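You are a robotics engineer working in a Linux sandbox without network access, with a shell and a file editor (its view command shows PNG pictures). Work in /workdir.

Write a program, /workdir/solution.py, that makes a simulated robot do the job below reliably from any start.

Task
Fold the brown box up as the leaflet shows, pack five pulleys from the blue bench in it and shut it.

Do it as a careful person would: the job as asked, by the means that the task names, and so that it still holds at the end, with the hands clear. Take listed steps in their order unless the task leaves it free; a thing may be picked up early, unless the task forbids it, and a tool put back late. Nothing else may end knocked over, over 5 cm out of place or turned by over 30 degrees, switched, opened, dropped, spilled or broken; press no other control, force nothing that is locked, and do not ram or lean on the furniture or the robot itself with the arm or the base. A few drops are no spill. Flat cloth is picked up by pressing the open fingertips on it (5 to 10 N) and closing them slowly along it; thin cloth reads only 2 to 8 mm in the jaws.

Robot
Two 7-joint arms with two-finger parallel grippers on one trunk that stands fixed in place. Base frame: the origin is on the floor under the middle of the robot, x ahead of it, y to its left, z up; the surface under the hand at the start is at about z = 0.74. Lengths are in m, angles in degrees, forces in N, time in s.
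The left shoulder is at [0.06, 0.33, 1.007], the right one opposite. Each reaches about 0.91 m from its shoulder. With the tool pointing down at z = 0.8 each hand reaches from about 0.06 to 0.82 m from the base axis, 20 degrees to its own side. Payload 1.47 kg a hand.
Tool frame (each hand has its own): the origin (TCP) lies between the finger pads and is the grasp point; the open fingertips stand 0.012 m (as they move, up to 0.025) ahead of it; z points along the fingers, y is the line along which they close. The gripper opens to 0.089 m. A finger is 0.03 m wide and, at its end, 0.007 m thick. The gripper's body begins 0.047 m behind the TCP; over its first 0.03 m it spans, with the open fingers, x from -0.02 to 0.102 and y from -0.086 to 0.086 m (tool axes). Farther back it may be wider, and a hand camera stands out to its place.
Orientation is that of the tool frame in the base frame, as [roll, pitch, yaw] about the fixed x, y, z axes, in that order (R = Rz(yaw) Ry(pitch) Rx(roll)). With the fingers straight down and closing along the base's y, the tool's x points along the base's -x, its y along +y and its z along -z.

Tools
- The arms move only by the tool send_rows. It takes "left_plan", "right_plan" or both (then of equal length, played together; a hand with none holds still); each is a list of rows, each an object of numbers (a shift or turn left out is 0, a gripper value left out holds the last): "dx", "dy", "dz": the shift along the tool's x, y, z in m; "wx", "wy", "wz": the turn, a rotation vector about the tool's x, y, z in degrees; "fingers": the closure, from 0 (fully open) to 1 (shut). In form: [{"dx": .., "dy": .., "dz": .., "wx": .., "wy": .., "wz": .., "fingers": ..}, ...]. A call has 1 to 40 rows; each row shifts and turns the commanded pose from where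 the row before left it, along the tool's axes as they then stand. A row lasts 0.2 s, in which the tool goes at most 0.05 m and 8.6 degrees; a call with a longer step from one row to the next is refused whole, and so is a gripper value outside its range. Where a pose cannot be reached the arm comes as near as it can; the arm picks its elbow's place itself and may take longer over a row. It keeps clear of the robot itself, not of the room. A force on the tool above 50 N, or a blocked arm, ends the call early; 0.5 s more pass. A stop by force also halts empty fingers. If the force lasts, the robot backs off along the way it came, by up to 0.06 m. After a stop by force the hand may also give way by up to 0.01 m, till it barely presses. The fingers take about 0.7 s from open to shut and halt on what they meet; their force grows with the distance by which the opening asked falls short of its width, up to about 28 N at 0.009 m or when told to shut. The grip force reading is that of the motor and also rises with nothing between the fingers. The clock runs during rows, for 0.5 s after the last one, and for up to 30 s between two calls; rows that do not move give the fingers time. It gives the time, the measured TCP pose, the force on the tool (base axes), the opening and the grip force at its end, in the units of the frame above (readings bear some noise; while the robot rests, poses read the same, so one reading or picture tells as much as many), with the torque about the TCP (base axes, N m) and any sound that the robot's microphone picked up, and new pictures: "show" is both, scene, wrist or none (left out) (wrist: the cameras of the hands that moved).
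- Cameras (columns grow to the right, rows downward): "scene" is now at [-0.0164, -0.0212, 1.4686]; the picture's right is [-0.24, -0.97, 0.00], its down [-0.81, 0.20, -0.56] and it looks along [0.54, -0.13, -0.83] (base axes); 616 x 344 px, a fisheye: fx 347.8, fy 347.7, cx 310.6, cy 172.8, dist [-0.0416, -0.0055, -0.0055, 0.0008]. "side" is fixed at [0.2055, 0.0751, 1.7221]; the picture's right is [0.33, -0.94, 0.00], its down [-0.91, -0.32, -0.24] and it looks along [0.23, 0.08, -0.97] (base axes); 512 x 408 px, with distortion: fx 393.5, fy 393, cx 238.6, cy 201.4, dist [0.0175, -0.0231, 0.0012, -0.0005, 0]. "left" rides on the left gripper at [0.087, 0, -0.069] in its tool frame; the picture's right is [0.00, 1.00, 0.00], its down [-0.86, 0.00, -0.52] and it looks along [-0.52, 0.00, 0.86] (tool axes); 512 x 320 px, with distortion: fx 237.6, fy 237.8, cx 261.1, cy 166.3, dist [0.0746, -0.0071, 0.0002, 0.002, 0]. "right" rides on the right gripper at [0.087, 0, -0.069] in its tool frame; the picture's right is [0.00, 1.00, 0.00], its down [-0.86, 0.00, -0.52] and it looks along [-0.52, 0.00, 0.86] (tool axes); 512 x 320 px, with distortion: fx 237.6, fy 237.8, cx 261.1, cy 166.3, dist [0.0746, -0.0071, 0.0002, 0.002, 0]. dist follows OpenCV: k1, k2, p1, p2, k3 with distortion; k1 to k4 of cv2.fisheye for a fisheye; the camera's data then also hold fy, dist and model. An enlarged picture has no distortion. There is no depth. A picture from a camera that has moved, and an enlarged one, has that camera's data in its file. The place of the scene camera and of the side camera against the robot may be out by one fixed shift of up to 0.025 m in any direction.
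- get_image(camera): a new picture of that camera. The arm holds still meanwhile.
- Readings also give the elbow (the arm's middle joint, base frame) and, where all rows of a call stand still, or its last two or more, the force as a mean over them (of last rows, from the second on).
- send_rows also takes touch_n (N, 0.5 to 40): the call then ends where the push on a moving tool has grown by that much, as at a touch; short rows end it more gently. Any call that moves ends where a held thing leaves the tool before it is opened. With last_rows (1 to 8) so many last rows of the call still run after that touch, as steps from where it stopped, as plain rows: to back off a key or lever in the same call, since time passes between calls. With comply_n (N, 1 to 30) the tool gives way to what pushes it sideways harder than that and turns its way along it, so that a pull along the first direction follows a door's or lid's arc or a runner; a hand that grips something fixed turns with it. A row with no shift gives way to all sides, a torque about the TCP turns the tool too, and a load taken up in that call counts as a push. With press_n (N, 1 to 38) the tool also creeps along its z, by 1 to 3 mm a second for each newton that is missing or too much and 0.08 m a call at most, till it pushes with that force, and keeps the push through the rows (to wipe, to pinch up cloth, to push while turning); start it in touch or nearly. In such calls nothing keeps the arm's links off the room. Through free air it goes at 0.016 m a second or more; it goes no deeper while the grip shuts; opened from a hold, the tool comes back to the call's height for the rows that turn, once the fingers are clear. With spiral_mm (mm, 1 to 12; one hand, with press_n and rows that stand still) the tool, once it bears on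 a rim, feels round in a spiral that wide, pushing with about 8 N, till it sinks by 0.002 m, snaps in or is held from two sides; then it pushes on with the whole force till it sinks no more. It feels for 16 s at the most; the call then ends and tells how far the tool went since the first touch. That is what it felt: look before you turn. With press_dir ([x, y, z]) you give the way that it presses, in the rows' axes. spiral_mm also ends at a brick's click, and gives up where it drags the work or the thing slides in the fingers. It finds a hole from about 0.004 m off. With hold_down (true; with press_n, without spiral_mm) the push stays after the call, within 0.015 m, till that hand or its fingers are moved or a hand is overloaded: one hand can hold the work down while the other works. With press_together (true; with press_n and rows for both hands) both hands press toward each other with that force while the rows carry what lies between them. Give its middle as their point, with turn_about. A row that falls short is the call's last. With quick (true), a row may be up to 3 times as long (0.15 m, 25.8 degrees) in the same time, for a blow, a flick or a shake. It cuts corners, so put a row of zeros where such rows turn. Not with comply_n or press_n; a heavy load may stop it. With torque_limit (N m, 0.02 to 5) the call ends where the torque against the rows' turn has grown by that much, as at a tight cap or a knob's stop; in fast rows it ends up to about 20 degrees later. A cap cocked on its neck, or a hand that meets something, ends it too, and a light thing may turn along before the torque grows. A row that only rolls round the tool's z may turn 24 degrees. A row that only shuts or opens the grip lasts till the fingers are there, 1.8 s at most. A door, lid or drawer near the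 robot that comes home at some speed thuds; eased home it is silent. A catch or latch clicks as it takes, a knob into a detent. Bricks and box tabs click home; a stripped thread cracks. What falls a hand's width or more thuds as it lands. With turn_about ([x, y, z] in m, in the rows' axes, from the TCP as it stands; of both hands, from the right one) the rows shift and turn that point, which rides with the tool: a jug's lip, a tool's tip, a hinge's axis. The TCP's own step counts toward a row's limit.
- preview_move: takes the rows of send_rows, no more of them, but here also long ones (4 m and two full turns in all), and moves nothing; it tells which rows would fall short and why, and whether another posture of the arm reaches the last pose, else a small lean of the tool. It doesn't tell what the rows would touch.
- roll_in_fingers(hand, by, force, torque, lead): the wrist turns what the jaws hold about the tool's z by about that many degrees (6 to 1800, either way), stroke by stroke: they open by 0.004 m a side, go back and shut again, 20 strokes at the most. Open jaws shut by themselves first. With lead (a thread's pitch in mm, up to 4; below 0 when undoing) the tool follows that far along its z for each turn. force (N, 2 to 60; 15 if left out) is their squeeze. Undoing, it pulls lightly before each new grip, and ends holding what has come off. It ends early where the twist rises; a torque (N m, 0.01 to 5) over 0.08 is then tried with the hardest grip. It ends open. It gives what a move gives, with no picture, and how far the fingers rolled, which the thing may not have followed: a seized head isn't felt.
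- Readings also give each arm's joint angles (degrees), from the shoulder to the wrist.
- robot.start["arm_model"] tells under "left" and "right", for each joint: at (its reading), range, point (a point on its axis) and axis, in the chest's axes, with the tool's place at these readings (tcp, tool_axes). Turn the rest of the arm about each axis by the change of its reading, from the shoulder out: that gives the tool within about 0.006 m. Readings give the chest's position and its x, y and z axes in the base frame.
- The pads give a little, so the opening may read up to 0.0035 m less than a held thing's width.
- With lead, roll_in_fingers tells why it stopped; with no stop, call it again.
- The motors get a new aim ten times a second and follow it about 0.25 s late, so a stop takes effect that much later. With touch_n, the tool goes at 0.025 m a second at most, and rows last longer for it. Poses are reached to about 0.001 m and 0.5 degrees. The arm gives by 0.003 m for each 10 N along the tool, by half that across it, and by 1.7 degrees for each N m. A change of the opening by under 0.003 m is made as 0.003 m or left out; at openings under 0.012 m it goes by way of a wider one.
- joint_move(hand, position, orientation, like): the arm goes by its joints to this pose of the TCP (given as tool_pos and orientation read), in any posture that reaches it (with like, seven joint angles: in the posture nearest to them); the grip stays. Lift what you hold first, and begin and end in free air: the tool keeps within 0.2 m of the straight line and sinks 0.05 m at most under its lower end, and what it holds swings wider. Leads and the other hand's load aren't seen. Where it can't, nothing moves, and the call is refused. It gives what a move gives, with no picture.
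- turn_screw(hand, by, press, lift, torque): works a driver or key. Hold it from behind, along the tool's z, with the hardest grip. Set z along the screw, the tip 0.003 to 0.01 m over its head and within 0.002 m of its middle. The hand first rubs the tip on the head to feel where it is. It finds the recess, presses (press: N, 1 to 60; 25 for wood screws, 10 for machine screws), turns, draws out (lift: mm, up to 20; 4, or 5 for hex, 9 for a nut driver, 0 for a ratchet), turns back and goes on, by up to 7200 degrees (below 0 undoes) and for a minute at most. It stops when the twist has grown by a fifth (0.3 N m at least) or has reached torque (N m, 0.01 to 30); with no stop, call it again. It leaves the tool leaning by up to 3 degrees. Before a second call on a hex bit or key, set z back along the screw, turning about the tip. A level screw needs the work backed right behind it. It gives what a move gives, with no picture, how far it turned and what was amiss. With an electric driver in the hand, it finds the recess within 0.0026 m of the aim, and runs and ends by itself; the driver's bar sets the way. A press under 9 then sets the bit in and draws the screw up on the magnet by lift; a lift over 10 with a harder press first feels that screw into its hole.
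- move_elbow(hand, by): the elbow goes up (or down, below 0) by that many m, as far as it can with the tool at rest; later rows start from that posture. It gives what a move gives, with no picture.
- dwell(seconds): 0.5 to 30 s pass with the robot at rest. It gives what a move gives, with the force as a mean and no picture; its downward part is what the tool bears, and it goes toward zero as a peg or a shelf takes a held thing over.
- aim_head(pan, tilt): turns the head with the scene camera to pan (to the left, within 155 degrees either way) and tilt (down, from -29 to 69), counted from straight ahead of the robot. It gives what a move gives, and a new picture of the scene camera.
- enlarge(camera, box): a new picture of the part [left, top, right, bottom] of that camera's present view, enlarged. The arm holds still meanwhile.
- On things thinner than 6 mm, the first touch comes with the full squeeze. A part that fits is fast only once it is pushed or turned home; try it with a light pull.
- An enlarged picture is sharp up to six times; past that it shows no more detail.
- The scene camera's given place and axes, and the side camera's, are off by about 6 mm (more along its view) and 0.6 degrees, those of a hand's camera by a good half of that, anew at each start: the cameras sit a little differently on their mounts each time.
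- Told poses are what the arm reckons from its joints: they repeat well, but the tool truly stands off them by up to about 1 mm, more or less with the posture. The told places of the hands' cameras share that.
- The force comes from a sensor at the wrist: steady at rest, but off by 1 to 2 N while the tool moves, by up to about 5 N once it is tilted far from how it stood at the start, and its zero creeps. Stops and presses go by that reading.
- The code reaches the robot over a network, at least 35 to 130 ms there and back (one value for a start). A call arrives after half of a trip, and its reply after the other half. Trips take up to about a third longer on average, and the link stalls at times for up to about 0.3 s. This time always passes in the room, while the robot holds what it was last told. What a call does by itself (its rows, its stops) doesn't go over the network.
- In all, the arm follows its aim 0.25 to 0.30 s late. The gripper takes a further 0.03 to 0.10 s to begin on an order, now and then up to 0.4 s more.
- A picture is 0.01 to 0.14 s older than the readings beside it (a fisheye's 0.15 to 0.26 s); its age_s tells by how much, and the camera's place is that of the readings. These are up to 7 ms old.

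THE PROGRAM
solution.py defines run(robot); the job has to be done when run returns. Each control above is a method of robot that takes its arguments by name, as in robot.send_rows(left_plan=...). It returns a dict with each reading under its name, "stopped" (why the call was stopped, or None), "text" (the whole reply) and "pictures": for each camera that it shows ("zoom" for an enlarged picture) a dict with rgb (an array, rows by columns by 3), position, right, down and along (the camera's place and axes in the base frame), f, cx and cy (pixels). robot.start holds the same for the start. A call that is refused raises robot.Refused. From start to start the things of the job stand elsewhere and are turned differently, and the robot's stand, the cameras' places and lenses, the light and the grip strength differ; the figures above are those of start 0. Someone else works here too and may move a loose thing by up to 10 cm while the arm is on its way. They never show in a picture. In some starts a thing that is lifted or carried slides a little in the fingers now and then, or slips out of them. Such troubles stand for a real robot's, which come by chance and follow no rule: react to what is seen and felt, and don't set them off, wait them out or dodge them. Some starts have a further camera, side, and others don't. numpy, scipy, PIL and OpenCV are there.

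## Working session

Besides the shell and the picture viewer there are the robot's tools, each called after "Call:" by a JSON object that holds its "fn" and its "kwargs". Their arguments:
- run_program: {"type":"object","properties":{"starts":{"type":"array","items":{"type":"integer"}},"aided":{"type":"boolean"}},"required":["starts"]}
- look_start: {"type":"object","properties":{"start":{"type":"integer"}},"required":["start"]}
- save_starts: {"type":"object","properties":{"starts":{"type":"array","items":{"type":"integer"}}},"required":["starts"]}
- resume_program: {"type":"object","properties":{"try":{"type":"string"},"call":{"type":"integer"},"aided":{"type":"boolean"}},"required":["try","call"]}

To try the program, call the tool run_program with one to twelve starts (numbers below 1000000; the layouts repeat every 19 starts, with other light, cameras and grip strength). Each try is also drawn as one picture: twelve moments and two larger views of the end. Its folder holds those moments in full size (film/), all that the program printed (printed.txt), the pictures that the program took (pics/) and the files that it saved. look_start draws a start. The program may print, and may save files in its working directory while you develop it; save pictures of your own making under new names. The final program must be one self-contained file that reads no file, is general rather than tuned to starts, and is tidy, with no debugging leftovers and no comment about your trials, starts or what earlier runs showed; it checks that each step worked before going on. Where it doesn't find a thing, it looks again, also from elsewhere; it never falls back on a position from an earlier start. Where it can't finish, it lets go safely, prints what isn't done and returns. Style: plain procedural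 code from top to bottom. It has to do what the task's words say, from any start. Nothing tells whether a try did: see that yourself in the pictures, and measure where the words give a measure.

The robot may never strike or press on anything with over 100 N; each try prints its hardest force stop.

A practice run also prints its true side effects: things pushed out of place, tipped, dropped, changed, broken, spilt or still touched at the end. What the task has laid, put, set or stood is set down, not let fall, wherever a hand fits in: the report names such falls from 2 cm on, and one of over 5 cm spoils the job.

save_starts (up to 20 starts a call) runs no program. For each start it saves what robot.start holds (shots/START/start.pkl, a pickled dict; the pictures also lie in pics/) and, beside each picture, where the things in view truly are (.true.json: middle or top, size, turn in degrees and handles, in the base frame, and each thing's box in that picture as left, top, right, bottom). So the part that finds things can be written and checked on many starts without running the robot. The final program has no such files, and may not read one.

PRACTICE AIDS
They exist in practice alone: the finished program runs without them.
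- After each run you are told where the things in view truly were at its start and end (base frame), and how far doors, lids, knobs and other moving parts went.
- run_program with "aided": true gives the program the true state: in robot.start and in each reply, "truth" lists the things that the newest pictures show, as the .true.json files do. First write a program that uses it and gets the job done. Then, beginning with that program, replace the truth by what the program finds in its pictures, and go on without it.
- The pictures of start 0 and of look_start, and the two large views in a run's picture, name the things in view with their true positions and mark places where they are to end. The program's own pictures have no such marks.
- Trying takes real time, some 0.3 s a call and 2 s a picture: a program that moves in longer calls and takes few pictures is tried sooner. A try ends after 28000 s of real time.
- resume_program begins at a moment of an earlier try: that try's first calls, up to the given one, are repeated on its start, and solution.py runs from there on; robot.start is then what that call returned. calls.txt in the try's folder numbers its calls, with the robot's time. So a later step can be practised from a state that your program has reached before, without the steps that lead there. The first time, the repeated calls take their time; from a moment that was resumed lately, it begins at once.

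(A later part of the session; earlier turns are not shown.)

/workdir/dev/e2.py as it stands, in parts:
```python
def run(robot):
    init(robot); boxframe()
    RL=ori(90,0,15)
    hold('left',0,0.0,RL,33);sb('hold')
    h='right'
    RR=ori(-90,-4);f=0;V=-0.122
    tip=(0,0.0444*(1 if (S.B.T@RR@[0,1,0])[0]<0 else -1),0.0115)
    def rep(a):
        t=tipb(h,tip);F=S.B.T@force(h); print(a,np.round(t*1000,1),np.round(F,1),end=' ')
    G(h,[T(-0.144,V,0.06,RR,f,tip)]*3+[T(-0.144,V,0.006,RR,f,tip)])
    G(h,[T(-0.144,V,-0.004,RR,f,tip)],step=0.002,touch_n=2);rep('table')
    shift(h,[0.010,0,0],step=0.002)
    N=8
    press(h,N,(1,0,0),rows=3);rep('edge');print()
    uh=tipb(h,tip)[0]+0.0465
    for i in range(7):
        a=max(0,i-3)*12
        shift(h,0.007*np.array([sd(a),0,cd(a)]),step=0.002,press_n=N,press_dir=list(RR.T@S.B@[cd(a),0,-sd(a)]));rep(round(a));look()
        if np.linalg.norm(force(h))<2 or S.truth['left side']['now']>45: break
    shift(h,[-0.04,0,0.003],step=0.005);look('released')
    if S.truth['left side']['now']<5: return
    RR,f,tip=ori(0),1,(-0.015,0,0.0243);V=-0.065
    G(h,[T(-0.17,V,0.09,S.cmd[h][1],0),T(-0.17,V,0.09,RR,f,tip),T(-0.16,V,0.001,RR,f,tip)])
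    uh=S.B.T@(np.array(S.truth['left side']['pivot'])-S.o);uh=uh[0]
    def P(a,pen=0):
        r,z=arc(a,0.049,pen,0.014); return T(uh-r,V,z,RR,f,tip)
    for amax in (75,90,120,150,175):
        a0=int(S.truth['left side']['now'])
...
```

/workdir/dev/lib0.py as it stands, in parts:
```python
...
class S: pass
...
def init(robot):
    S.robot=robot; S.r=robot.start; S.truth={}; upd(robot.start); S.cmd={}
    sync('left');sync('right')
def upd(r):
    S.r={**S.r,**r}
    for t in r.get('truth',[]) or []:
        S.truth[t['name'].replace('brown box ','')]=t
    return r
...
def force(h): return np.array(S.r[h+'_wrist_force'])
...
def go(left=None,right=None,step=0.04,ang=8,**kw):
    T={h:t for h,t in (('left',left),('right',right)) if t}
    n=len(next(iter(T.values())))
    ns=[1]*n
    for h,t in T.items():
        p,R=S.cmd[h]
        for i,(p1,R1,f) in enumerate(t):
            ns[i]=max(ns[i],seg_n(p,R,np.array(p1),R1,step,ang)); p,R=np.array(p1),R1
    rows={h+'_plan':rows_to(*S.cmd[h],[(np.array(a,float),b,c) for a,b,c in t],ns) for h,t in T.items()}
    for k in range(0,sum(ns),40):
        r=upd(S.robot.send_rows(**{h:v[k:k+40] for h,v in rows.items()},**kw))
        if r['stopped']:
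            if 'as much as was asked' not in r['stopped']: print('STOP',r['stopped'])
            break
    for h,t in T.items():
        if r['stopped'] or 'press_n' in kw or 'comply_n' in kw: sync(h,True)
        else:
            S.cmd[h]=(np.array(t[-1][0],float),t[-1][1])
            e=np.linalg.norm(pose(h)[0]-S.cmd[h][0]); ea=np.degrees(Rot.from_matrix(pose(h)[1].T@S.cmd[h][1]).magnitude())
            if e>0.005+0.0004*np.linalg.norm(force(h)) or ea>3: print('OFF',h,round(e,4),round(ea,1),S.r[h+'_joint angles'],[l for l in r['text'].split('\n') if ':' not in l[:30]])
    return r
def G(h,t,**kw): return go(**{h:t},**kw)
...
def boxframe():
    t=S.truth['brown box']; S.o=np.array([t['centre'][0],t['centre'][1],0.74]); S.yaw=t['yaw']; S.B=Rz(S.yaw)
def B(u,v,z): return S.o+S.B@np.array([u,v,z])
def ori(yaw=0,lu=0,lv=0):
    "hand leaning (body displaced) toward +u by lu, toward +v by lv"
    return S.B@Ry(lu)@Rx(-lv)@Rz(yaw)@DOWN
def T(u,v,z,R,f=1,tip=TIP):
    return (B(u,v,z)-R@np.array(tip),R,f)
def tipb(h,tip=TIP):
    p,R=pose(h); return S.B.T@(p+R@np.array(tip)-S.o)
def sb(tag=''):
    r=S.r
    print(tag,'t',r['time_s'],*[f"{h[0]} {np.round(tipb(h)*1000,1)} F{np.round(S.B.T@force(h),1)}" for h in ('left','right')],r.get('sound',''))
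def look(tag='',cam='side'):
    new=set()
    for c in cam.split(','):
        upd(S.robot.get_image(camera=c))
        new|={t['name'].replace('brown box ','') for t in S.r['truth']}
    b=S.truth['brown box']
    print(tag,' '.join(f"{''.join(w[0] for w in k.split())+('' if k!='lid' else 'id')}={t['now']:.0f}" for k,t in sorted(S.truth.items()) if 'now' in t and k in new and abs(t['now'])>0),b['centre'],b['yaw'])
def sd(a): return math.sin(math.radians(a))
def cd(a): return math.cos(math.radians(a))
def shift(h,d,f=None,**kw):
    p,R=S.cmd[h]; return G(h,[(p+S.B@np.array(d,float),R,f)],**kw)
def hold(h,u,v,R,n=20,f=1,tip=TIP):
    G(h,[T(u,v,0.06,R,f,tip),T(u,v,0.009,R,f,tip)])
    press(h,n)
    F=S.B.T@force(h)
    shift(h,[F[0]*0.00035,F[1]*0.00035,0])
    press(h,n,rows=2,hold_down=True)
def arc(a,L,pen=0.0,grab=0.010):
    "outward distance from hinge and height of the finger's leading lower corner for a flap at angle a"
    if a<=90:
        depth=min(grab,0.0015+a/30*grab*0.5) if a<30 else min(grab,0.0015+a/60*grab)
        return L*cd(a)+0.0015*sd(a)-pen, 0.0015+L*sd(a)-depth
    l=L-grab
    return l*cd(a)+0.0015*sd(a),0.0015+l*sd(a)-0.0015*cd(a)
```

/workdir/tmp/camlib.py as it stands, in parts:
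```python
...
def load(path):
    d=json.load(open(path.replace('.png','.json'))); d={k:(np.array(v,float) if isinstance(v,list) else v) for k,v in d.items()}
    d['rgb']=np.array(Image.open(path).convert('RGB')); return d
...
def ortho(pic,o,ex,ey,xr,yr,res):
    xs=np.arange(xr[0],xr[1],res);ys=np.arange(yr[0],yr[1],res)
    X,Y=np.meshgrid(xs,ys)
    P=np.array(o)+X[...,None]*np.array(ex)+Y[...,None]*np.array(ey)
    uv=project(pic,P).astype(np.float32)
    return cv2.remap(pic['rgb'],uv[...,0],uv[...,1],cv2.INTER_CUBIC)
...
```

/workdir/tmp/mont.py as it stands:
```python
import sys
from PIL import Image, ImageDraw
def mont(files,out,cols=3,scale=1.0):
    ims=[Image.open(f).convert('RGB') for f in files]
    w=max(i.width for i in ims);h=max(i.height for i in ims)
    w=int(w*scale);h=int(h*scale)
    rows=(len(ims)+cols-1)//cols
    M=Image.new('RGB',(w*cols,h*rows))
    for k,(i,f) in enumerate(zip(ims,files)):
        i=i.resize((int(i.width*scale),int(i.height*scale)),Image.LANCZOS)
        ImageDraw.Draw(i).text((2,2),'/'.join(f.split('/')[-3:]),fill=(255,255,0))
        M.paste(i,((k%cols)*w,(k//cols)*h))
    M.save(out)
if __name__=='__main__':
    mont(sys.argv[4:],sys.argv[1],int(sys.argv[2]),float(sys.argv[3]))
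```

```bash
cd /workdir
python3 - <<'E'
s=open('dev/e2.py').read()
a=s.index("    RR=ori(-90,-4)");b=s.index("    shift(h,[-0.04,0,0.003]")
s=s[:a]+'''    RR=ori(-90,-4);f=0;V=-0.06
    tip=(0,0.0444*(1 if (S.B.T@RR@[0,1,0])[0]<0 else -1),0.0115)
    def rep(a):
        t=tipb(h,tip);F=S.B.T@force(h); print(a,np.round(t*1000,1),np.round(F,1),end=' ')
    G(h,[T(-0.146,V,0.06,RR,f,tip)]*3+[T(-0.146,V,0.006,RR,f,tip)])
    G(h,[T(-0.146,V,-0.004,RR,f,tip)],step=0.002,touch_n=2);rep('table')
    z0=tipb(h,tip)[2]
    shift(h,[0.014,0,0],step=0.003);rep('edge');print()
    N=13
    for i in range(16):
        t=tipb(h,tip);a=np.degrees(np.arcsin(max(0,t[2]-z0)/0.049))
        F=S.B.T@force(h); rad=np.array([cd(a),0,-sd(a)]); n=-F@rad
        ds=0.001 if i<2 else 0.003
        d=ds*np.array([sd(a+2),0,cd(a+2)])+(N-n)*np.array([0.001*cd(a),0,-0.0003*sd(a)])+[0,F[1]*0.0007,0]
        shift(h,d,step=0.002);rep(round(a));print()
        if i%4==3: look()
        if np.linalg.norm(force(h))<2 or a>40: break
    look()
'''+s[b:]
s=s.replace("hold('left',0,0.0,RL,33)","hold('left',0,0.035,RL,35)")
open('dev/e2.py','w').write(s)
E
cat dev/lib0.py dev/e2.py > solution.py
```

```text
(no output)
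```

Call:
{"fn": "run_program", "kwargs": {"starts": [0], "aided": true}}

```text
start 0: the program ran to its end; ended at 25 s after 18 calls; force stops 0; side effects: parts box is still touched; picture: runs/018_start0/film.png
truly, at the start (base frame, m): brown box middle [0.485, 0.201, 0.741], turned 1.0 degrees; pulley middle [0.38, -0.144, 0.749], turned -88.0 degrees; brown box inside top [0.485, 0.203, 0.743], turned 1.0 degrees; pulley middle [0.361, -0.007, 0.749], turned -87.0 degrees; pulley middle [0.502, -0.148, 0.749], turned -13.0 degrees; pulley middle [0.45, -0.025, 0.749], turned -40.0 degrees; pulley middle [0.542, -0.063, 0.749], turned 5.0 degrees; brown box left side middle [0.369, 0.2, 0.741], turned to 0.0 degrees (shut 90.0, open 0.0); brown box inner wall middle [0.487, 0.026, 0.741], turned to 0.0 degrees (shut 90.0, open 0.0); brown box left front ear middle [0.371, 0.077, 0.741], turned to -0.0 degrees (shut 90.0, open 0.0); brown box front wall middle [0.486, 0.081, 0.741], turned to -0.0 degrees (shut 90.0, open 0.0); brown box left back ear middle [0.368, 0.32, 0.741], turned to 0.0 degrees (shut 90.0, open 0.0); brown box back wall middle [0.483, 0.322, 0.741], turned to -0.0 degrees (shut 90.0, open 0.0); brown box wall top middle [0.487, 0.053, 0.741], turned to -0.0 degrees (shut 90.0, open 0.0); brown box right side middle [0.601, 0.203, 0.741], turned to 0.0 degrees (shut 90.0, open 0.0); brown box right front ear middle [0.602, 0.08, 0.741], turned to -0.0 degrees (shut 90.0, open 0.0)
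truly, at the end (base frame, m): brown box middle [0.497, 0.202, 0.741], turned 5.0 degrees; pulley middle [0.38, -0.144, 0.749], turned -88.0 degrees; brown box inside top [0.497, 0.204, 0.743], turned 5.0 degrees; pulley middle [0.361, -0.007, 0.749], turned -87.0 degrees; pulley middle [0.502, -0.148, 0.749], turned -13.0 degrees; pulley middle [0.45, -0.027, 0.749], turned -41.0 degrees; pulley middle [0.542, -0.063, 0.749], turned 5.0 degrees; brown box left front ear middle [0.391, 0.071, 0.742], turned to 0.0 degrees (shut 90.0, open 0.0); brown box left side middle [0.381, 0.193, 0.741], turned to 0.0 degrees (shut 90.0, open 0.0); brown box back wall middle [0.487, 0.323, 0.741], turned to 0.0 degrees (shut 90.0, open 0.0); brown box right side middle [0.612, 0.212, 0.742], turned to 0.0 degrees (shut 90.0, open 0.0); brown box front wall middle [0.506, 0.082, 0.742], turned to 0.0 degrees (shut 90.0, open 0.0); brown box left back ear middle [0.372, 0.313, 0.742], turned to 0.1 degrees (shut 90.0, open 0.0); brown box right back ear middle [0.602, 0.331, 0.742], turned to 0.1 degrees (shut 90.0, open 0.0); brown box wall top middle [0.508, 0.055, 0.742], turned to 0.0 degrees (shut 90.0, open 0.0); brown box inner wall middle [0.511, 0.028, 0.742], turned to 0.0 degrees (shut 90.0, open 0.0)
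truly, parts that move: brown box left side turns from 90 (shut) to 0 (open) degrees: 0 at the start, 0 to 10.5 on the way, 0 at the end; brown box inner wall turns from 90 (shut) to 0 (open) degrees: 0 at the start, 0 to 0 on the way, 0 at the end; brown box left front ear turns from 90 (shut) to 0 (open) degrees: -0 at the start, -0 to -0 on the way, 0 at the end; brown box front wall turns from 90 (shut) to 0 (open) degrees: -0 at the start, -0 to -0 on the way, 0 at the end; brown box left back ear turns from 90 (shut) to 0 (open) degrees: 0 at the start, 0 to 0.1 on the way, 0.1 at the end; brown box back wall turns from 90 (shut) to 0 (open) degrees: -0 at the start, -0 to -0 on the way, 0 at the end; brown box wall top turns from 90 (shut) to 0 (open) degrees: -0 at the start, -0 to -0 on the way, 0 at the end; brown box right side turns from 90 (shut) to 0 (open) degrees: 0 at the start, 0 to 0 on the way, 0 at the end
hold t 7.2 l [ 1.3 36.   6.2] F[-5.1  0.1 33.9] r [ -44.8 -322.8  233.2] F[ 0.1 -0.  -0.1] 
table [-147.3  -60.5    0.7] [ 0.3 -0.1 -0.1] edge [-138.2  -61.1    0.8] [-8.6 -2.9  2.9] 
0 [-134.8  -61.6    1.1] [-9.  -0.8  1.6] 
0 [-132.5  -62.8    1. ] [-10.9  -1.8   1.7] 
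0 [-130.5  -64.     2.8] [-10.5  -1.1  -0.2] 
2 [-127.5  -65.5    4.8] [-11.1  -2.   -0.8] 
 lbe=0 ls=4 [0.494, 0.202, 0.741] 3.0
5 [-125.   -66.7    7.6] [-11.1  -1.1  -1.5] 
8 [-122.8  -67.8   10.4] [-11.6  -1.2  -1.6] 
11 [-110.4  -68.5   17.2] [ 0.3 -0.   0. ] 
 lbe=0 rbe=0 [0.497, 0.202, 0.741] 5.0
released lbe=0 rbe=0 [0.497, 0.202, 0.741] 5.0
```

```bash
cd /workdir; cat >> dev/lib0.py <<'E'
def rep(h,tip,a=''):
    t=tipb(h,tip);F=S.B.T@force(h); print(a,np.round(t*1000,1),np.round(F,1),end=' ')
def face_tip(R,d,half,z=0.0243):
    "tool point at the lower edge of the face that looks along box direction d"
    e=R.T@S.B@np.array(d,float)
    if abs(e[0])>abs(e[1]): return (0.015*np.sign(e[0]),0,z)
    return (0,half*np.sign(e[1]),z)
def crank(h,edge,d,L,R,amax,N=5,ds=0.008,verbose=True):
    "edge: (u,v) of the flap's edge; d: horizontal unit direction toward the hinge"
    d=np.array([d[0],d[1],0.]);z=np.array([0,0,1.]);tip=face_tip(R,d,0.0065);e=np.array([edge[0],edge[1],0])-0.005*d
    G(h,[T(e[0],e[1],0.05,R,1,tip),T(e[0],e[1],0.005,R,1,tip)])
    G(h,[T(e[0],e[1],-0.004,R,1,tip)],step=0.002,touch_n=2)
    z0=tipb(h,tip)[2]
    shift(h,d*(0.005+N*0.001)-0.0003*z,step=0.003)
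    if verbose: rep(h,tip,'edge');print()
    side=np.cross(z,d)
    for i in range(40):
        t=tipb(h,tip);a=np.degrees(np.arcsin(np.clip((t[2]-z0)/L,0,1)))
        if a>=amax: return True
        F=S.B.T@force(h); rad=d*cd(a)-z*sd(a); n=-F@rad
        if i>1 and n<1: return False
        s=min(ds,0.003*2**i); am=a+np.degrees(s/L)/2
        shift(h,s*(d*sd(am)+z*cd(am))+(N-n)*(0.0008*cd(a)*d-0.0003*sd(a)*z)+(F@side)*0.0005*side,step=max(0.002,s/3))
        if verbose: rep(h,tip,round(a));print()
E
cat > dev/e2.py <<'E'
def run(robot):
    init(robot); boxframe()
    hold('left',0.12,0.04,ori(90,0,15),25);sb('hold')
    h='right'
    R=ori(-90,0)
    print(crank(h,(-0.1405,-0.03),(1,0),0.232,R,45,N=4,ds=0.03));look()
    shift(h,[-0.05,0,-0.02],step=0.01);look('released')
    G('left',[T(0.12,0.04,0.1,ori(90,0,15))]);look('free');boxframe()
    hold('left',0,0.03,ori(90,0,20),25)
    R=ori(0);U=-0.113
    G(h,[T(U,-0.157,0.1,R)])
    print(crank(h,(U,-0.1528),(0,1),0.06,R,45,N=5,verbose=False));look()
    shift(h,[0,-0.02,0.0],step=0.005);look('released')
    RR=ori(90);tip=face_tip(RR,(0,1,0),0.0065)
    G(h,[T(U,-0.16,0.06,R),T(U,-0.155,0.06,RR,1,tip)])
    vh=(S.B.T@(np.array(S.truth['left front ear']['pivot'])-S.o))[1]
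    def P(a,pen=0):
        r,z=arc(a,0.06,pen,0.016); return T(U,vh-r,z,RR,1,tip)
    for amax in (70,90,120,150,175):
        a0=int(S.truth['left front ear']['now'])
        r,z=arc(a0,0.06);G(h,[T(U,vh-r-0.006,max(0.021,z-0.01),RR,1,tip),T(U,vh-r+0.001,max(0.001,z-0.012),RR,1,tip)])
        for a in list(range(a0+20,amax,20))+[amax]:
            G(h,[P(a-10,0.001),P(a,0.001)]);rep(h,tip,a);print()
        look('held')
        G(h,[P(a,-0.004) for a in range(amax-10,60,-10)]+[P(60,-0.02)]);look('released')
        if amax in (90,175): upd(robot.dwell(seconds=20));look('later')
E
cat dev/lib0.py dev/e2.py > solution.py
```

```text
(no output)
```

Call:
{"fn": "run_program", "kwargs": {"starts": [0], "aided": true}}

```text
start 0: the program ran to its end; ended at 166 s after 122 calls; force stops 1, the hardest at 50 N; side effects: parts box is still touched; picture: runs/019_start0/film.png
truly, at the start (base frame, m): brown box middle [0.485, 0.201, 0.741], turned 1.0 degrees; pulley middle [0.38, -0.144, 0.749], turned -88.0 degrees; brown box inside top [0.485, 0.203, 0.743], turned 1.0 degrees; pulley middle [0.361, -0.007, 0.749], turned -87.0 degrees; pulley middle [0.502, -0.148, 0.749], turned -13.0 degrees; pulley middle [0.45, -0.025, 0.749], turned -40.0 degrees; pulley middle [0.542, -0.063, 0.749], turned 5.0 degrees; brown box left side middle [0.369, 0.2, 0.741], turned to 0.0 degrees (shut 90.0, open 0.0); brown box inner wall middle [0.487, 0.026, 0.741], turned to 0.0 degrees (shut 90.0, open 0.0); brown box left front ear middle [0.371, 0.077, 0.741], turned to -0.0 degrees (shut 90.0, open 0.0); brown box front wall middle [0.486, 0.081, 0.741], turned to -0.0 degrees (shut 90.0, open 0.0); brown box left back ear middle [0.368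, 0.32, 0.741], turned to 0.0 degrees (shut 90.0, open 0.0); brown box back wall middle [0.483, 0.322, 0.741], turned to -0.0 degrees (shut 90.0, open 0.0); brown box wall top middle [0.487, 0.053, 0.741], turned to -0.0 degrees (shut 90.0, open 0.0); brown box right side middle [0.601, 0.203, 0.741], turned to 0.0 degrees (shut 90.0, open 0.0); brown box right front ear middle [0.602, 0.08, 0.741], turned to -0.0 degrees (shut 90.0, open 0.0)
truly, at the end (base frame, m): brown box middle [0.491, 0.208, 0.741], turned 0.0 degrees; pulley middle [0.38, -0.144, 0.749], turned -88.0 degrees; brown box inside top [0.491, 0.21, 0.743], turned 0.0 degrees; pulley middle [0.361, -0.007, 0.749], turned -87.0 degrees; pulley middle [0.502, -0.148, 0.749], turned -13.0 degrees; pulley middle [0.45, -0.025, 0.749], turned -40.0 degrees; pulley middle [0.542, -0.063, 0.749], turned 5.0 degrees; brown box left front ear middle [0.375, 0.086, 0.742], turned to 1.3 degrees (shut 90.0, open 0.0); brown box back wall middle [0.491, 0.329, 0.741], turned to -0.0 degrees (shut 90.0, open 0.0); brown box left side middle [0.375, 0.209, 0.742], turned to 0.0 degrees (shut 90.0, open 0.0); brown box wall top middle [0.491, 0.06, 0.742], turned to -0.0 degrees (shut 90.0, open 0.0); brown box inner wall middle [0.491, 0.033, 0.742], turned to -0.0 degrees (shut 90.0, open 0.0); brown box right side middle [0.607, 0.208, 0.742], turned to 0.0 degrees (shut 90.0, open 0.0); brown box front wall middle [0.491, 0.088, 0.742], turned to 0.3 degrees (shut 90.0, open 0.0); brown box left back ear middle [0.376, 0.329, 0.742], turned to 0.9 degrees (shut 90.0, open 0.0); brown box right back ear middle [0.607, 0.328, 0.742], turned to 1.0 degrees (shut 90.0, open 0.0)
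truly, parts that move: brown box left side turns from 90 (shut) to 0 (open) degrees: 0 at the start, 0 to 3 on the way, 0 at the end; brown box inner wall turns from 90 (shut) to 0 (open) degrees: 0 at the start, 0 to 0 on the way, -0 at the end; brown box left front ear turns from 90 (shut) to 0 (open) degrees: -0 at the start, -0 to 1.3 on the way, 1.3 at the end; brown box front wall turns from 90 (shut) to 0 (open) degrees: -0 at the start, -0 to 0.5 on the way, 0.3 at the end; brown box left back ear turns from 90 (shut) to 0 (open) degrees: 0 at the start, 0 to 0.9 on the way, 0.9 at the end; brown box back wall turns from 90 (shut) to 0 (open) degrees: -0 at the start, -0 to 3.5 on the way, -0 at the end; brown box wall top turns from 90 (shut) to 0 (open) degrees: -0 at the start, -0 to -0 on the way, -0 at the end; brown box right side turns from 90 (shut) to 0 (open) degrees: 0 at the start, -0.1 to 11.3 on the way, 0 at the end
, 32.4, -52.4, 106.6, 46.6, 62.4, -114.9] ["left joints allow a turn about the tool's z of: [70.0, -300.0]"]
free fw=0 lbe=1 lfe=0 ls=1 rbe=1 [0.487, 0.201, 0.742] 1.0
STOP stopped in row 3 (right hand): the force on the tool passed its limit at 50 N (the readings are from after the stop); the commanded pose is now the measured one
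False
 fw=0 lbe=1 ls=0 rbe=1 [0.489, 0.207, 0.741] 0.0
released fw=0 lbe=1 ls=0 rbe=1 [0.489, 0.207, 0.741] 0.0
20 [-113.  -141.4   15.1] [ 0.1  0.1 -0.1] 
40 [-112.7 -131.    28. ] [ 0.4  0.4 -0.2] 
60 [-112.5 -115.1   37. ] [ 0.1 -0.   0. ] 
70 [-112.6 -106.4   41.3] [-0.1  0.1 -0.1] 
held fw=0 lbe=1 rbe=1 [0.49, 0.208, 0.742] 0.0
released fw=0 lbe=1 rbe=1 [0.49, 0.208, 0.741] 0.0
20 [-112.9 -140.9   14.7] [0.3 0.2 0. ] 
40 [-112.1 -130.9   28.2] [ 0.3  0.3 -0.3] 
60 [-113.1 -115.5   37.7] [ 0.2 -0.  -0.2] 
80 [-113.1  -96.    44.2] [ 0.3  0.1 -0.2] 
90 [-112.5  -85.9   45.4] [ 0.3 -0.2  0. ] 
held fw=0 lbe=1 rbe=1 [0.491, 0.208, 0.741] 0.0
released fw=0 lbe=1 rbe=1 [0.491, 0.208, 0.741] 0.0
later fw=0 lbe=1 rbe=1 [0.491, 0.208, 0.741] 0.0
20 [-112.9 -140.8   14.9] [ 0.2 -0.  -0.2] 
40 [-112.4 -131.3   27.8] [ 0.1  0.2 -0.3] 
60 [-112.5 -115.1   37.6] [ 0.   0.2 -0.3] 
80 [-112.9  -95.6   44.5] [ 0.1  0.2 -0.5] 
100 [-112.8  -78.9   44.7] [ 0.3 -0.  -0.3] 
120 [-113.4  -64.1   40.1] [ 0.1 -0.  -0.4] 
held fw=0 lbe=1 lfe=1 rbe=1 [0.491, 0.208, 0.741] 0.0
released fw=0 lbe=1 lfe=1 rbe=1 [0.491, 0.208, 0.742] 0.0
20 [-112.6 -140.4   14.9] [ 0.2  0.2 -0.1] 
40 [-112.8 -130.6   27.7] [ 0.   0.3 -0.3] 
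60 [-112.5 -114.9   36.7] [ 0.2  0.1 -0.5] 
80 [-112.7  -95.8   43.7] [ 0.   0.1 -0.2] 
100 [-112.6  -78.4   45. ] [ 0.1 -0.  -0.5] 
120 [-112.7  -63.8   39.7] [ 0.2  0.1 -0.3] 
140 [-113.5  -52.5   30.2] [ 0.4  0.2 -0.3] 
150 [-113.   -47.5   24.1] [-0.1  0.1 -0.2] 
held fw=0 lbe=1 lfe=1 rbe=1 [0.491, 0.208, 0.741] 0.0
released fw=0 lbe=1 lfe=1 rbe=1 [0.491, 0.208, 0.741] 0.0
21 [-113.  -140.6   15.3] [ 0.1  0.3 -0.3] 
41 [-112.7 -130.4   28.5] [ 0.2  0.2 -0.2] 
61 [-112.5 -114.8   37.8] [ 0.   0.2 -0.2] 
81 [-112.9  -95.2   43.9] [ 0.2  0.2 -0.4] 
101 [-112.9  -78.7   44. ] [ 0.1  0.1 -0.3] 
121 [-113.2  -63.7   39.5] [ 0.   0.3 -0.2] 
141 [-113.1  -51.9   29.8] [ 0.   0.1 -0.3] 
161 [-113.3  -44.    16.7] [ 0.1  0.2 -0.3] 
175 [-113.5  -41.3    6.2] [ 0.   0.3 -0.4] 
held fw=0 lbe=1 lfe=1 rbe=1 [0.491, 0.208, 0.741] 0.0
released fw=0 lbe=1 lfe=1 rbe=1 [0.491, 0.208, 0.741] 0.0
later fw=0 lbe=1 lfe=1 rbe=1 [0.491, 0.208, 0.741] 0.0
```

```bash
cd /workdir; d=$(ls -d runs/* | tail -1); head -16 $d/printed.txt | cut -c1-250; python3 tmp/mont.py tmp/m.png 3 0.8 $(ls $d/pics/*side.png | sed -n 2,4p)
```

```text
hold t 7.2 l [122.2  40.3   6.4] F[-4.1 -1.  25. ] r [ -44.7 -322.7  233.2] F[ 0.1 -0.1  0. ] 
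edge [-137.6  -29.7    0.1] [-2.5 -0.4  2.2] 
0 [-136.7  -30.8    1.8] [-3.2 -0.2 -0.4] 
0 [-136.1  -30.9    6.9] [-3.4 -0.1 -0.6] 
2 [-135.3  -31.2   18.8] [-3.7 -1.4 -0.6] 
5 [-131.9  -31.5   42.7] [-2.8  0.5 -0.7] 
OFF right 0.026 0.4 [58.3, 30.7, 1.6, 101.5, -0.6, 48.2, -31.0] ['right hand out of reach, approached as far as the arm can: row 2 (row 2: the arm would meet the other arm; short by 0.008 m and 0.0 degrees)', "right joints allow a turn about the tool
11 [-130.6  -32.1   48.7] [-3.7 -1.7 -0.7] 
OFF right 0.0559 0.4 [58.3, 30.7, 1.6, 101.5, -0.6, 48.2, -31.0] ['right hand out of reach, approached as far as the arm can: row 1 (row 1: the arm would meet the other arm; short by 0.008 m and 0.0 degrees)', "right joints allow a turn about the too
12 [-130.5  -32.    48.8] [-3.7 -1.4 -0.7] 
OFF right 0.086 0.4 [58.3, 30.7, 1.6, 101.5, -0.6, 48.2, -31.0] ['right hand out of reach, approached as far as the arm can: row 1 (row 1: the arm would meet the other arm; short by 0.008 m and 0.0 degrees)', "right joints allow a turn about the tool
12 [-130.5  -32.    48.8] [-3.8 -1.4 -0.7] 
OFF right 0.116 0.4 [58.3, 30.7, 1.6, 101.5, -0.6, 48.2, -31.0] ['right hand out of reach, approached as far as the arm can: row 1 (row 1: the arm would meet the other arm; short by 0.008 m and 0.0 degrees)', "right joints allow a turn about the tool
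12 [-130.5  -32.    48.8] [-3.8 -1.4 -0.6] 
OFF right 0.1461 0.4 [58.3, 30.7, 1.6, 101.5, -0.6, 48.2, -31.0] ['right hand out of reach, approached as far as the arm can: row 1 (row 1: the arm would meet the other arm; short by 0.008 m and 0.0 degrees)', "right joints allow a turn about the too
12 [-130.5  -32.    48.8] [-3.7 -1.5 -0.7] 
```

View /workdir/tmp/m.png

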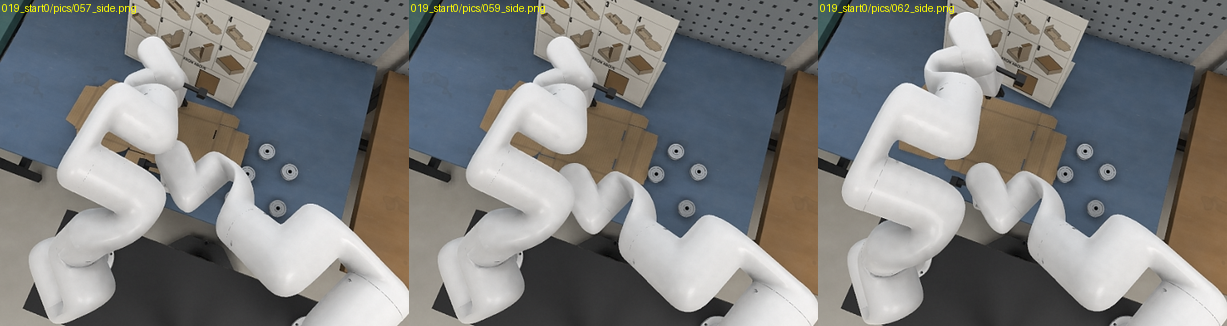

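```bash
cd /workdir; python3 - <<'E'
s=open('dev/lib0.py').read()
s=s.replace("""        if r['stopped']:
            if 'as much""","""        short=[l for l in r['text'].split('\\n') if 'out of reach' in l]
        if short:
            print('SHORT',short[0][:200],[S.r[h+'_joint angles'] for h in T])
            raise SystemError('short')
        if r['stopped']:
            if 'as much""")
open('dev/lib0.py','w').write(s)
s=open('dev/e2.py').read()
a=s.index("    hold('left',0.12");b=s.index("    hold('left',0,0.03")
s=s[:a]+"    h='right'\n"+s[b:]
s=s.replace("        a0=int(S.truth['left front ear']['now'])\n","        a0=int(S.truth['left front ear']['now'])\n        if a0<5: return\n")
open('dev/e2.py','w').write(s)
E
cat dev/lib0.py dev/e2.py > solution.py
```

```text
(no output)
```

Call:
{"fn": "run_program", "kwargs": {"starts": [0], "aided": true}}

```text
start 0: the program ran to its end; ended at 109 s after 63 calls; force stops 0; side effects: parts box is still touched; picture: runs/020_start0/film.png
truly, at the start (base frame, m): brown box middle [0.485, 0.201, 0.741], turned 1.0 degrees; pulley middle [0.38, -0.144, 0.749], turned -88.0 degrees; brown box inside top [0.485, 0.203, 0.743], turned 1.0 degrees; pulley middle [0.361, -0.007, 0.749], turned -87.0 degrees; pulley middle [0.502, -0.148, 0.749], turned -13.0 degrees; pulley middle [0.45, -0.025, 0.749], turned -40.0 degrees; pulley middle [0.542, -0.063, 0.749], turned 5.0 degrees; brown box left side middle [0.369, 0.2, 0.741], turned to 0.0 degrees (shut 90.0, open 0.0); brown box inner wall middle [0.487, 0.026, 0.741], turned to 0.0 degrees (shut 90.0, open 0.0); brown box left front ear middle [0.371, 0.077, 0.741], turned to -0.0 degrees (shut 90.0, open 0.0); brown box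 front wall middle [0.486, 0.081, 0.741], turned to -0.0 degrees (shut 90.0, open 0.0); brown box left back ear middle [0.368, 0.32, 0.741], turned to 0.0 degrees (shut 90.0, open 0.0); brown box back wall middle [0.483, 0.322, 0.741], turned to -0.0 degrees (shut 90.0, open 0.0); brown box wall top middle [0.487, 0.053, 0.741], turned to -0.0 degrees (shut 90.0, open 0.0); brown box right side middle [0.601, 0.203, 0.741], turned to 0.0 degrees (shut 90.0, open 0.0); brown box right front ear middle [0.602, 0.08, 0.741], turned to -0.0 degrees (shut 90.0, open 0.0)
truly, at the end (base frame, m): brown box middle [0.486, 0.202, 0.741], turned 0.0 degrees; pulley middle [0.38, -0.144, 0.749], turned -88.0 degrees; brown box inside top [0.486, 0.204, 0.743], turned 0.0 degrees; pulley middle [0.362, -0.004, 0.749], turned -87.0 degrees; pulley middle [0.502, -0.148, 0.749], turned -13.0 degrees; pulley middle [0.45, -0.025, 0.749], turned -40.0 degrees; pulley middle [0.542, -0.063, 0.749], turned 5.0 degrees; brown box left front ear middle [0.371, 0.109, 0.771], turned to 89.6 degrees (shut 90.0, open 0.0); brown box back wall middle [0.486, 0.323, 0.741], turned to 0.0 degrees (shut 90.0, open 0.0); brown box right side middle [0.602, 0.202, 0.742], turned to 0.0 degrees (shut 90.0, open 0.0); brown box left side middle [0.371, 0.202, 0.741], turned to 0.0 degrees (shut 90.0, open 0.0); brown box inner wall middle [0.486, 0.027, 0.742], turned to -0.0 degrees (shut 90.0, open 0.0); brown box wall top middle [0.486, 0.054, 0.742], turned to -0.0 degrees (shut 90.0, open 0.0); brown box front wall middle [0.486, 0.081, 0.742], turned to 0.0 degrees (shut 90.0, open 0.0); brown box right back ear middle [0.602, 0.323, 0.742], turned to 0.0 degrees (shut 90.0, open 0.0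); brown box left back ear middle [0.371, 0.322, 0.742], turned to 0.0 degrees (shut 90.0, open 0.0)
truly, parts that move: brown box left side turns from 90 (shut) to 0 (open) degrees: 0 at the start, 0 to 0 on the way, 0 at the end; brown box inner wall turns from 90 (shut) to 0 (open) degrees: 0 at the start, 0 to 0 on the way, -0 at the end; brown box left front ear turns from 90 (shut) to 0 (open) degrees: -0 at the start, -0 to 172 on the way, 89.6 at the end; brown box front wall turns from 90 (shut) to 0 (open) degrees: -0 at the start, -0 to -0 on the way, 0 at the end; brown box left back ear turns from 90 (shut) to 0 (open) degrees: 0 at the start, 0 to 0 on the way, 0 at the end; brown box back wall turns from 90 (shut) to 0 (open) degrees: -0 at the start, -0 to -0 on the way, 0 at the end; brown box wall top turns from 90 (shut) to 0 (open) degrees: -0 at the start, -0 to -0 on the way, -0 at the end; brown box right side turns from 90 (shut) to 0 (open) degrees: 0 at the start, 0 to 0 on the way, 0 at the end
True
 lfe=48 [0.486, 0.202, 0.741] 1.0
released lfe=20 [0.486, 0.202, 0.741] 1.0
39 [-112.5 -138.    26.4] [-0.  -0.5 -0.5] 
59 [-112.6 -122.5   36.4] [-0.1 -1.1  0.5] 
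70 [-112.7 -112.7   40.6] [ 0.1 -0.7  0.3] 
held lfe=70 [0.486, 0.202, 0.741] 0.0
released lfe=32 [0.486, 0.202, 0.741] 0.0
52 [-112.5 -128.3   32.5] [ 0.1 -0.5  0. ] 
72 [-112.3 -110.5   42.2] [-0.2 -0.4 -0.2] 
90 [-112.9  -91.9   45. ] [-0.  -0.3 -0.2] 
held lfe=90 [0.486, 0.202, 0.741] 0.0
released lfe=44 [0.486, 0.202, 0.741] 0.0
later lfe=44 [0.486, 0.202, 0.741] 0.0
63 [-112.9 -118.6   38.1] [ 0.1 -0.1  0. ] 
83 [-112.8  -99.7   44.5] [ 0.1 -0.4  0.1] 
103 [-112.7  -83.    44.1] [ 0.3 -0.5  0.3] 
120 [-112.2  -70.9   39.2] [-0.4 -0.5  0.5] 
held lfe=119 [0.486, 0.202, 0.741] 0.0
released lfe=59 [0.486, 0.202, 0.741] 0.0
79 [-112.3 -104.2   43.6] [-0.  -0.3  0.1] 
99 [-112.2  -86.3   44.2] [ 0.1 -0.4 -0.1] 
119 [-112.3  -71.5   39.6] [ 0.2 -0.   0.5] 
139 [-112.2  -59.5   30.7] [0.  0.1 0.4] 
150 [-112.5  -54.4   24.2] [-0.1 -0.3  0.1] 
held lfe=150 [0.486, 0.202, 0.741] 0.0
released lfe=76 [0.486, 0.202, 0.741] 0.0
96 [-111.9  -88.9   45.1] [-0.  -0.1  0. ] 
116 [-112.9  -74.2   40.5] [-0.  -0.1  0. ] 
136 [-111.7  -61.2   32.5] [ 0.2 -0.3  0.1] 
156 [-111.2  -52.1   20.4] [ 0.5 -0.3  0.4] 
175 [-112.4  -47.8    8.6] [-0.5 -3.   5.5] 
held lfe=172 [0.486, 0.202, 0.741] 0.0
released lfe=90 [0.486, 0.202, 0.741] 0.0
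later lfe=90 [0.486, 0.202, 0.741] 0.0
```

```bash
cd /workdir
cat > tmp/o2.py <<'E'
import sys,glob; sys.path.insert(0,'tmp')
from camlib import *
ims=[]
for i in range(19):
    p=load(f'shots/{i}/pics/000_scene.png')
    res=0.004
    im=ortho(p,[0,0,0.742],[0,-1,0],[-1,0,0],(-0.9,0.5),(-0.95,-0.1),res).copy()
    def px(x,y): return (int((-y+0.9)/res),int((-x+0.95)/res))
    for x in (0.2,0.4,0.6,0.8): cv2.line(im,px(x,0.9),px(x,-0.5),(255,255,0),1)
    for y in (-0.4,-0.2,0,0.2,0.4,0.6): cv2.line(im,px(0.1,y),px(0.95,y),(255,0,0) if y==0 else (255,255,0),1)
    cv2.putText(im,str(i),(2,14),0,0.5,(255,0,255),2)
    for f in glob.glob(f'shots/{i}/pics/*.true.json'):
        for t in json.load(open(f))['things']:
            if t['name']=='leaflet': print(i,t)
    ims.append(im)
ims.append(ims[0]*0)
Image.fromarray(np.vstack([np.hstack(ims[k:k+5]) for k in range(0,20,5)])).save('tmp/m.png')
E
python3 tmp/o2.py
```

```text
(no output)
```

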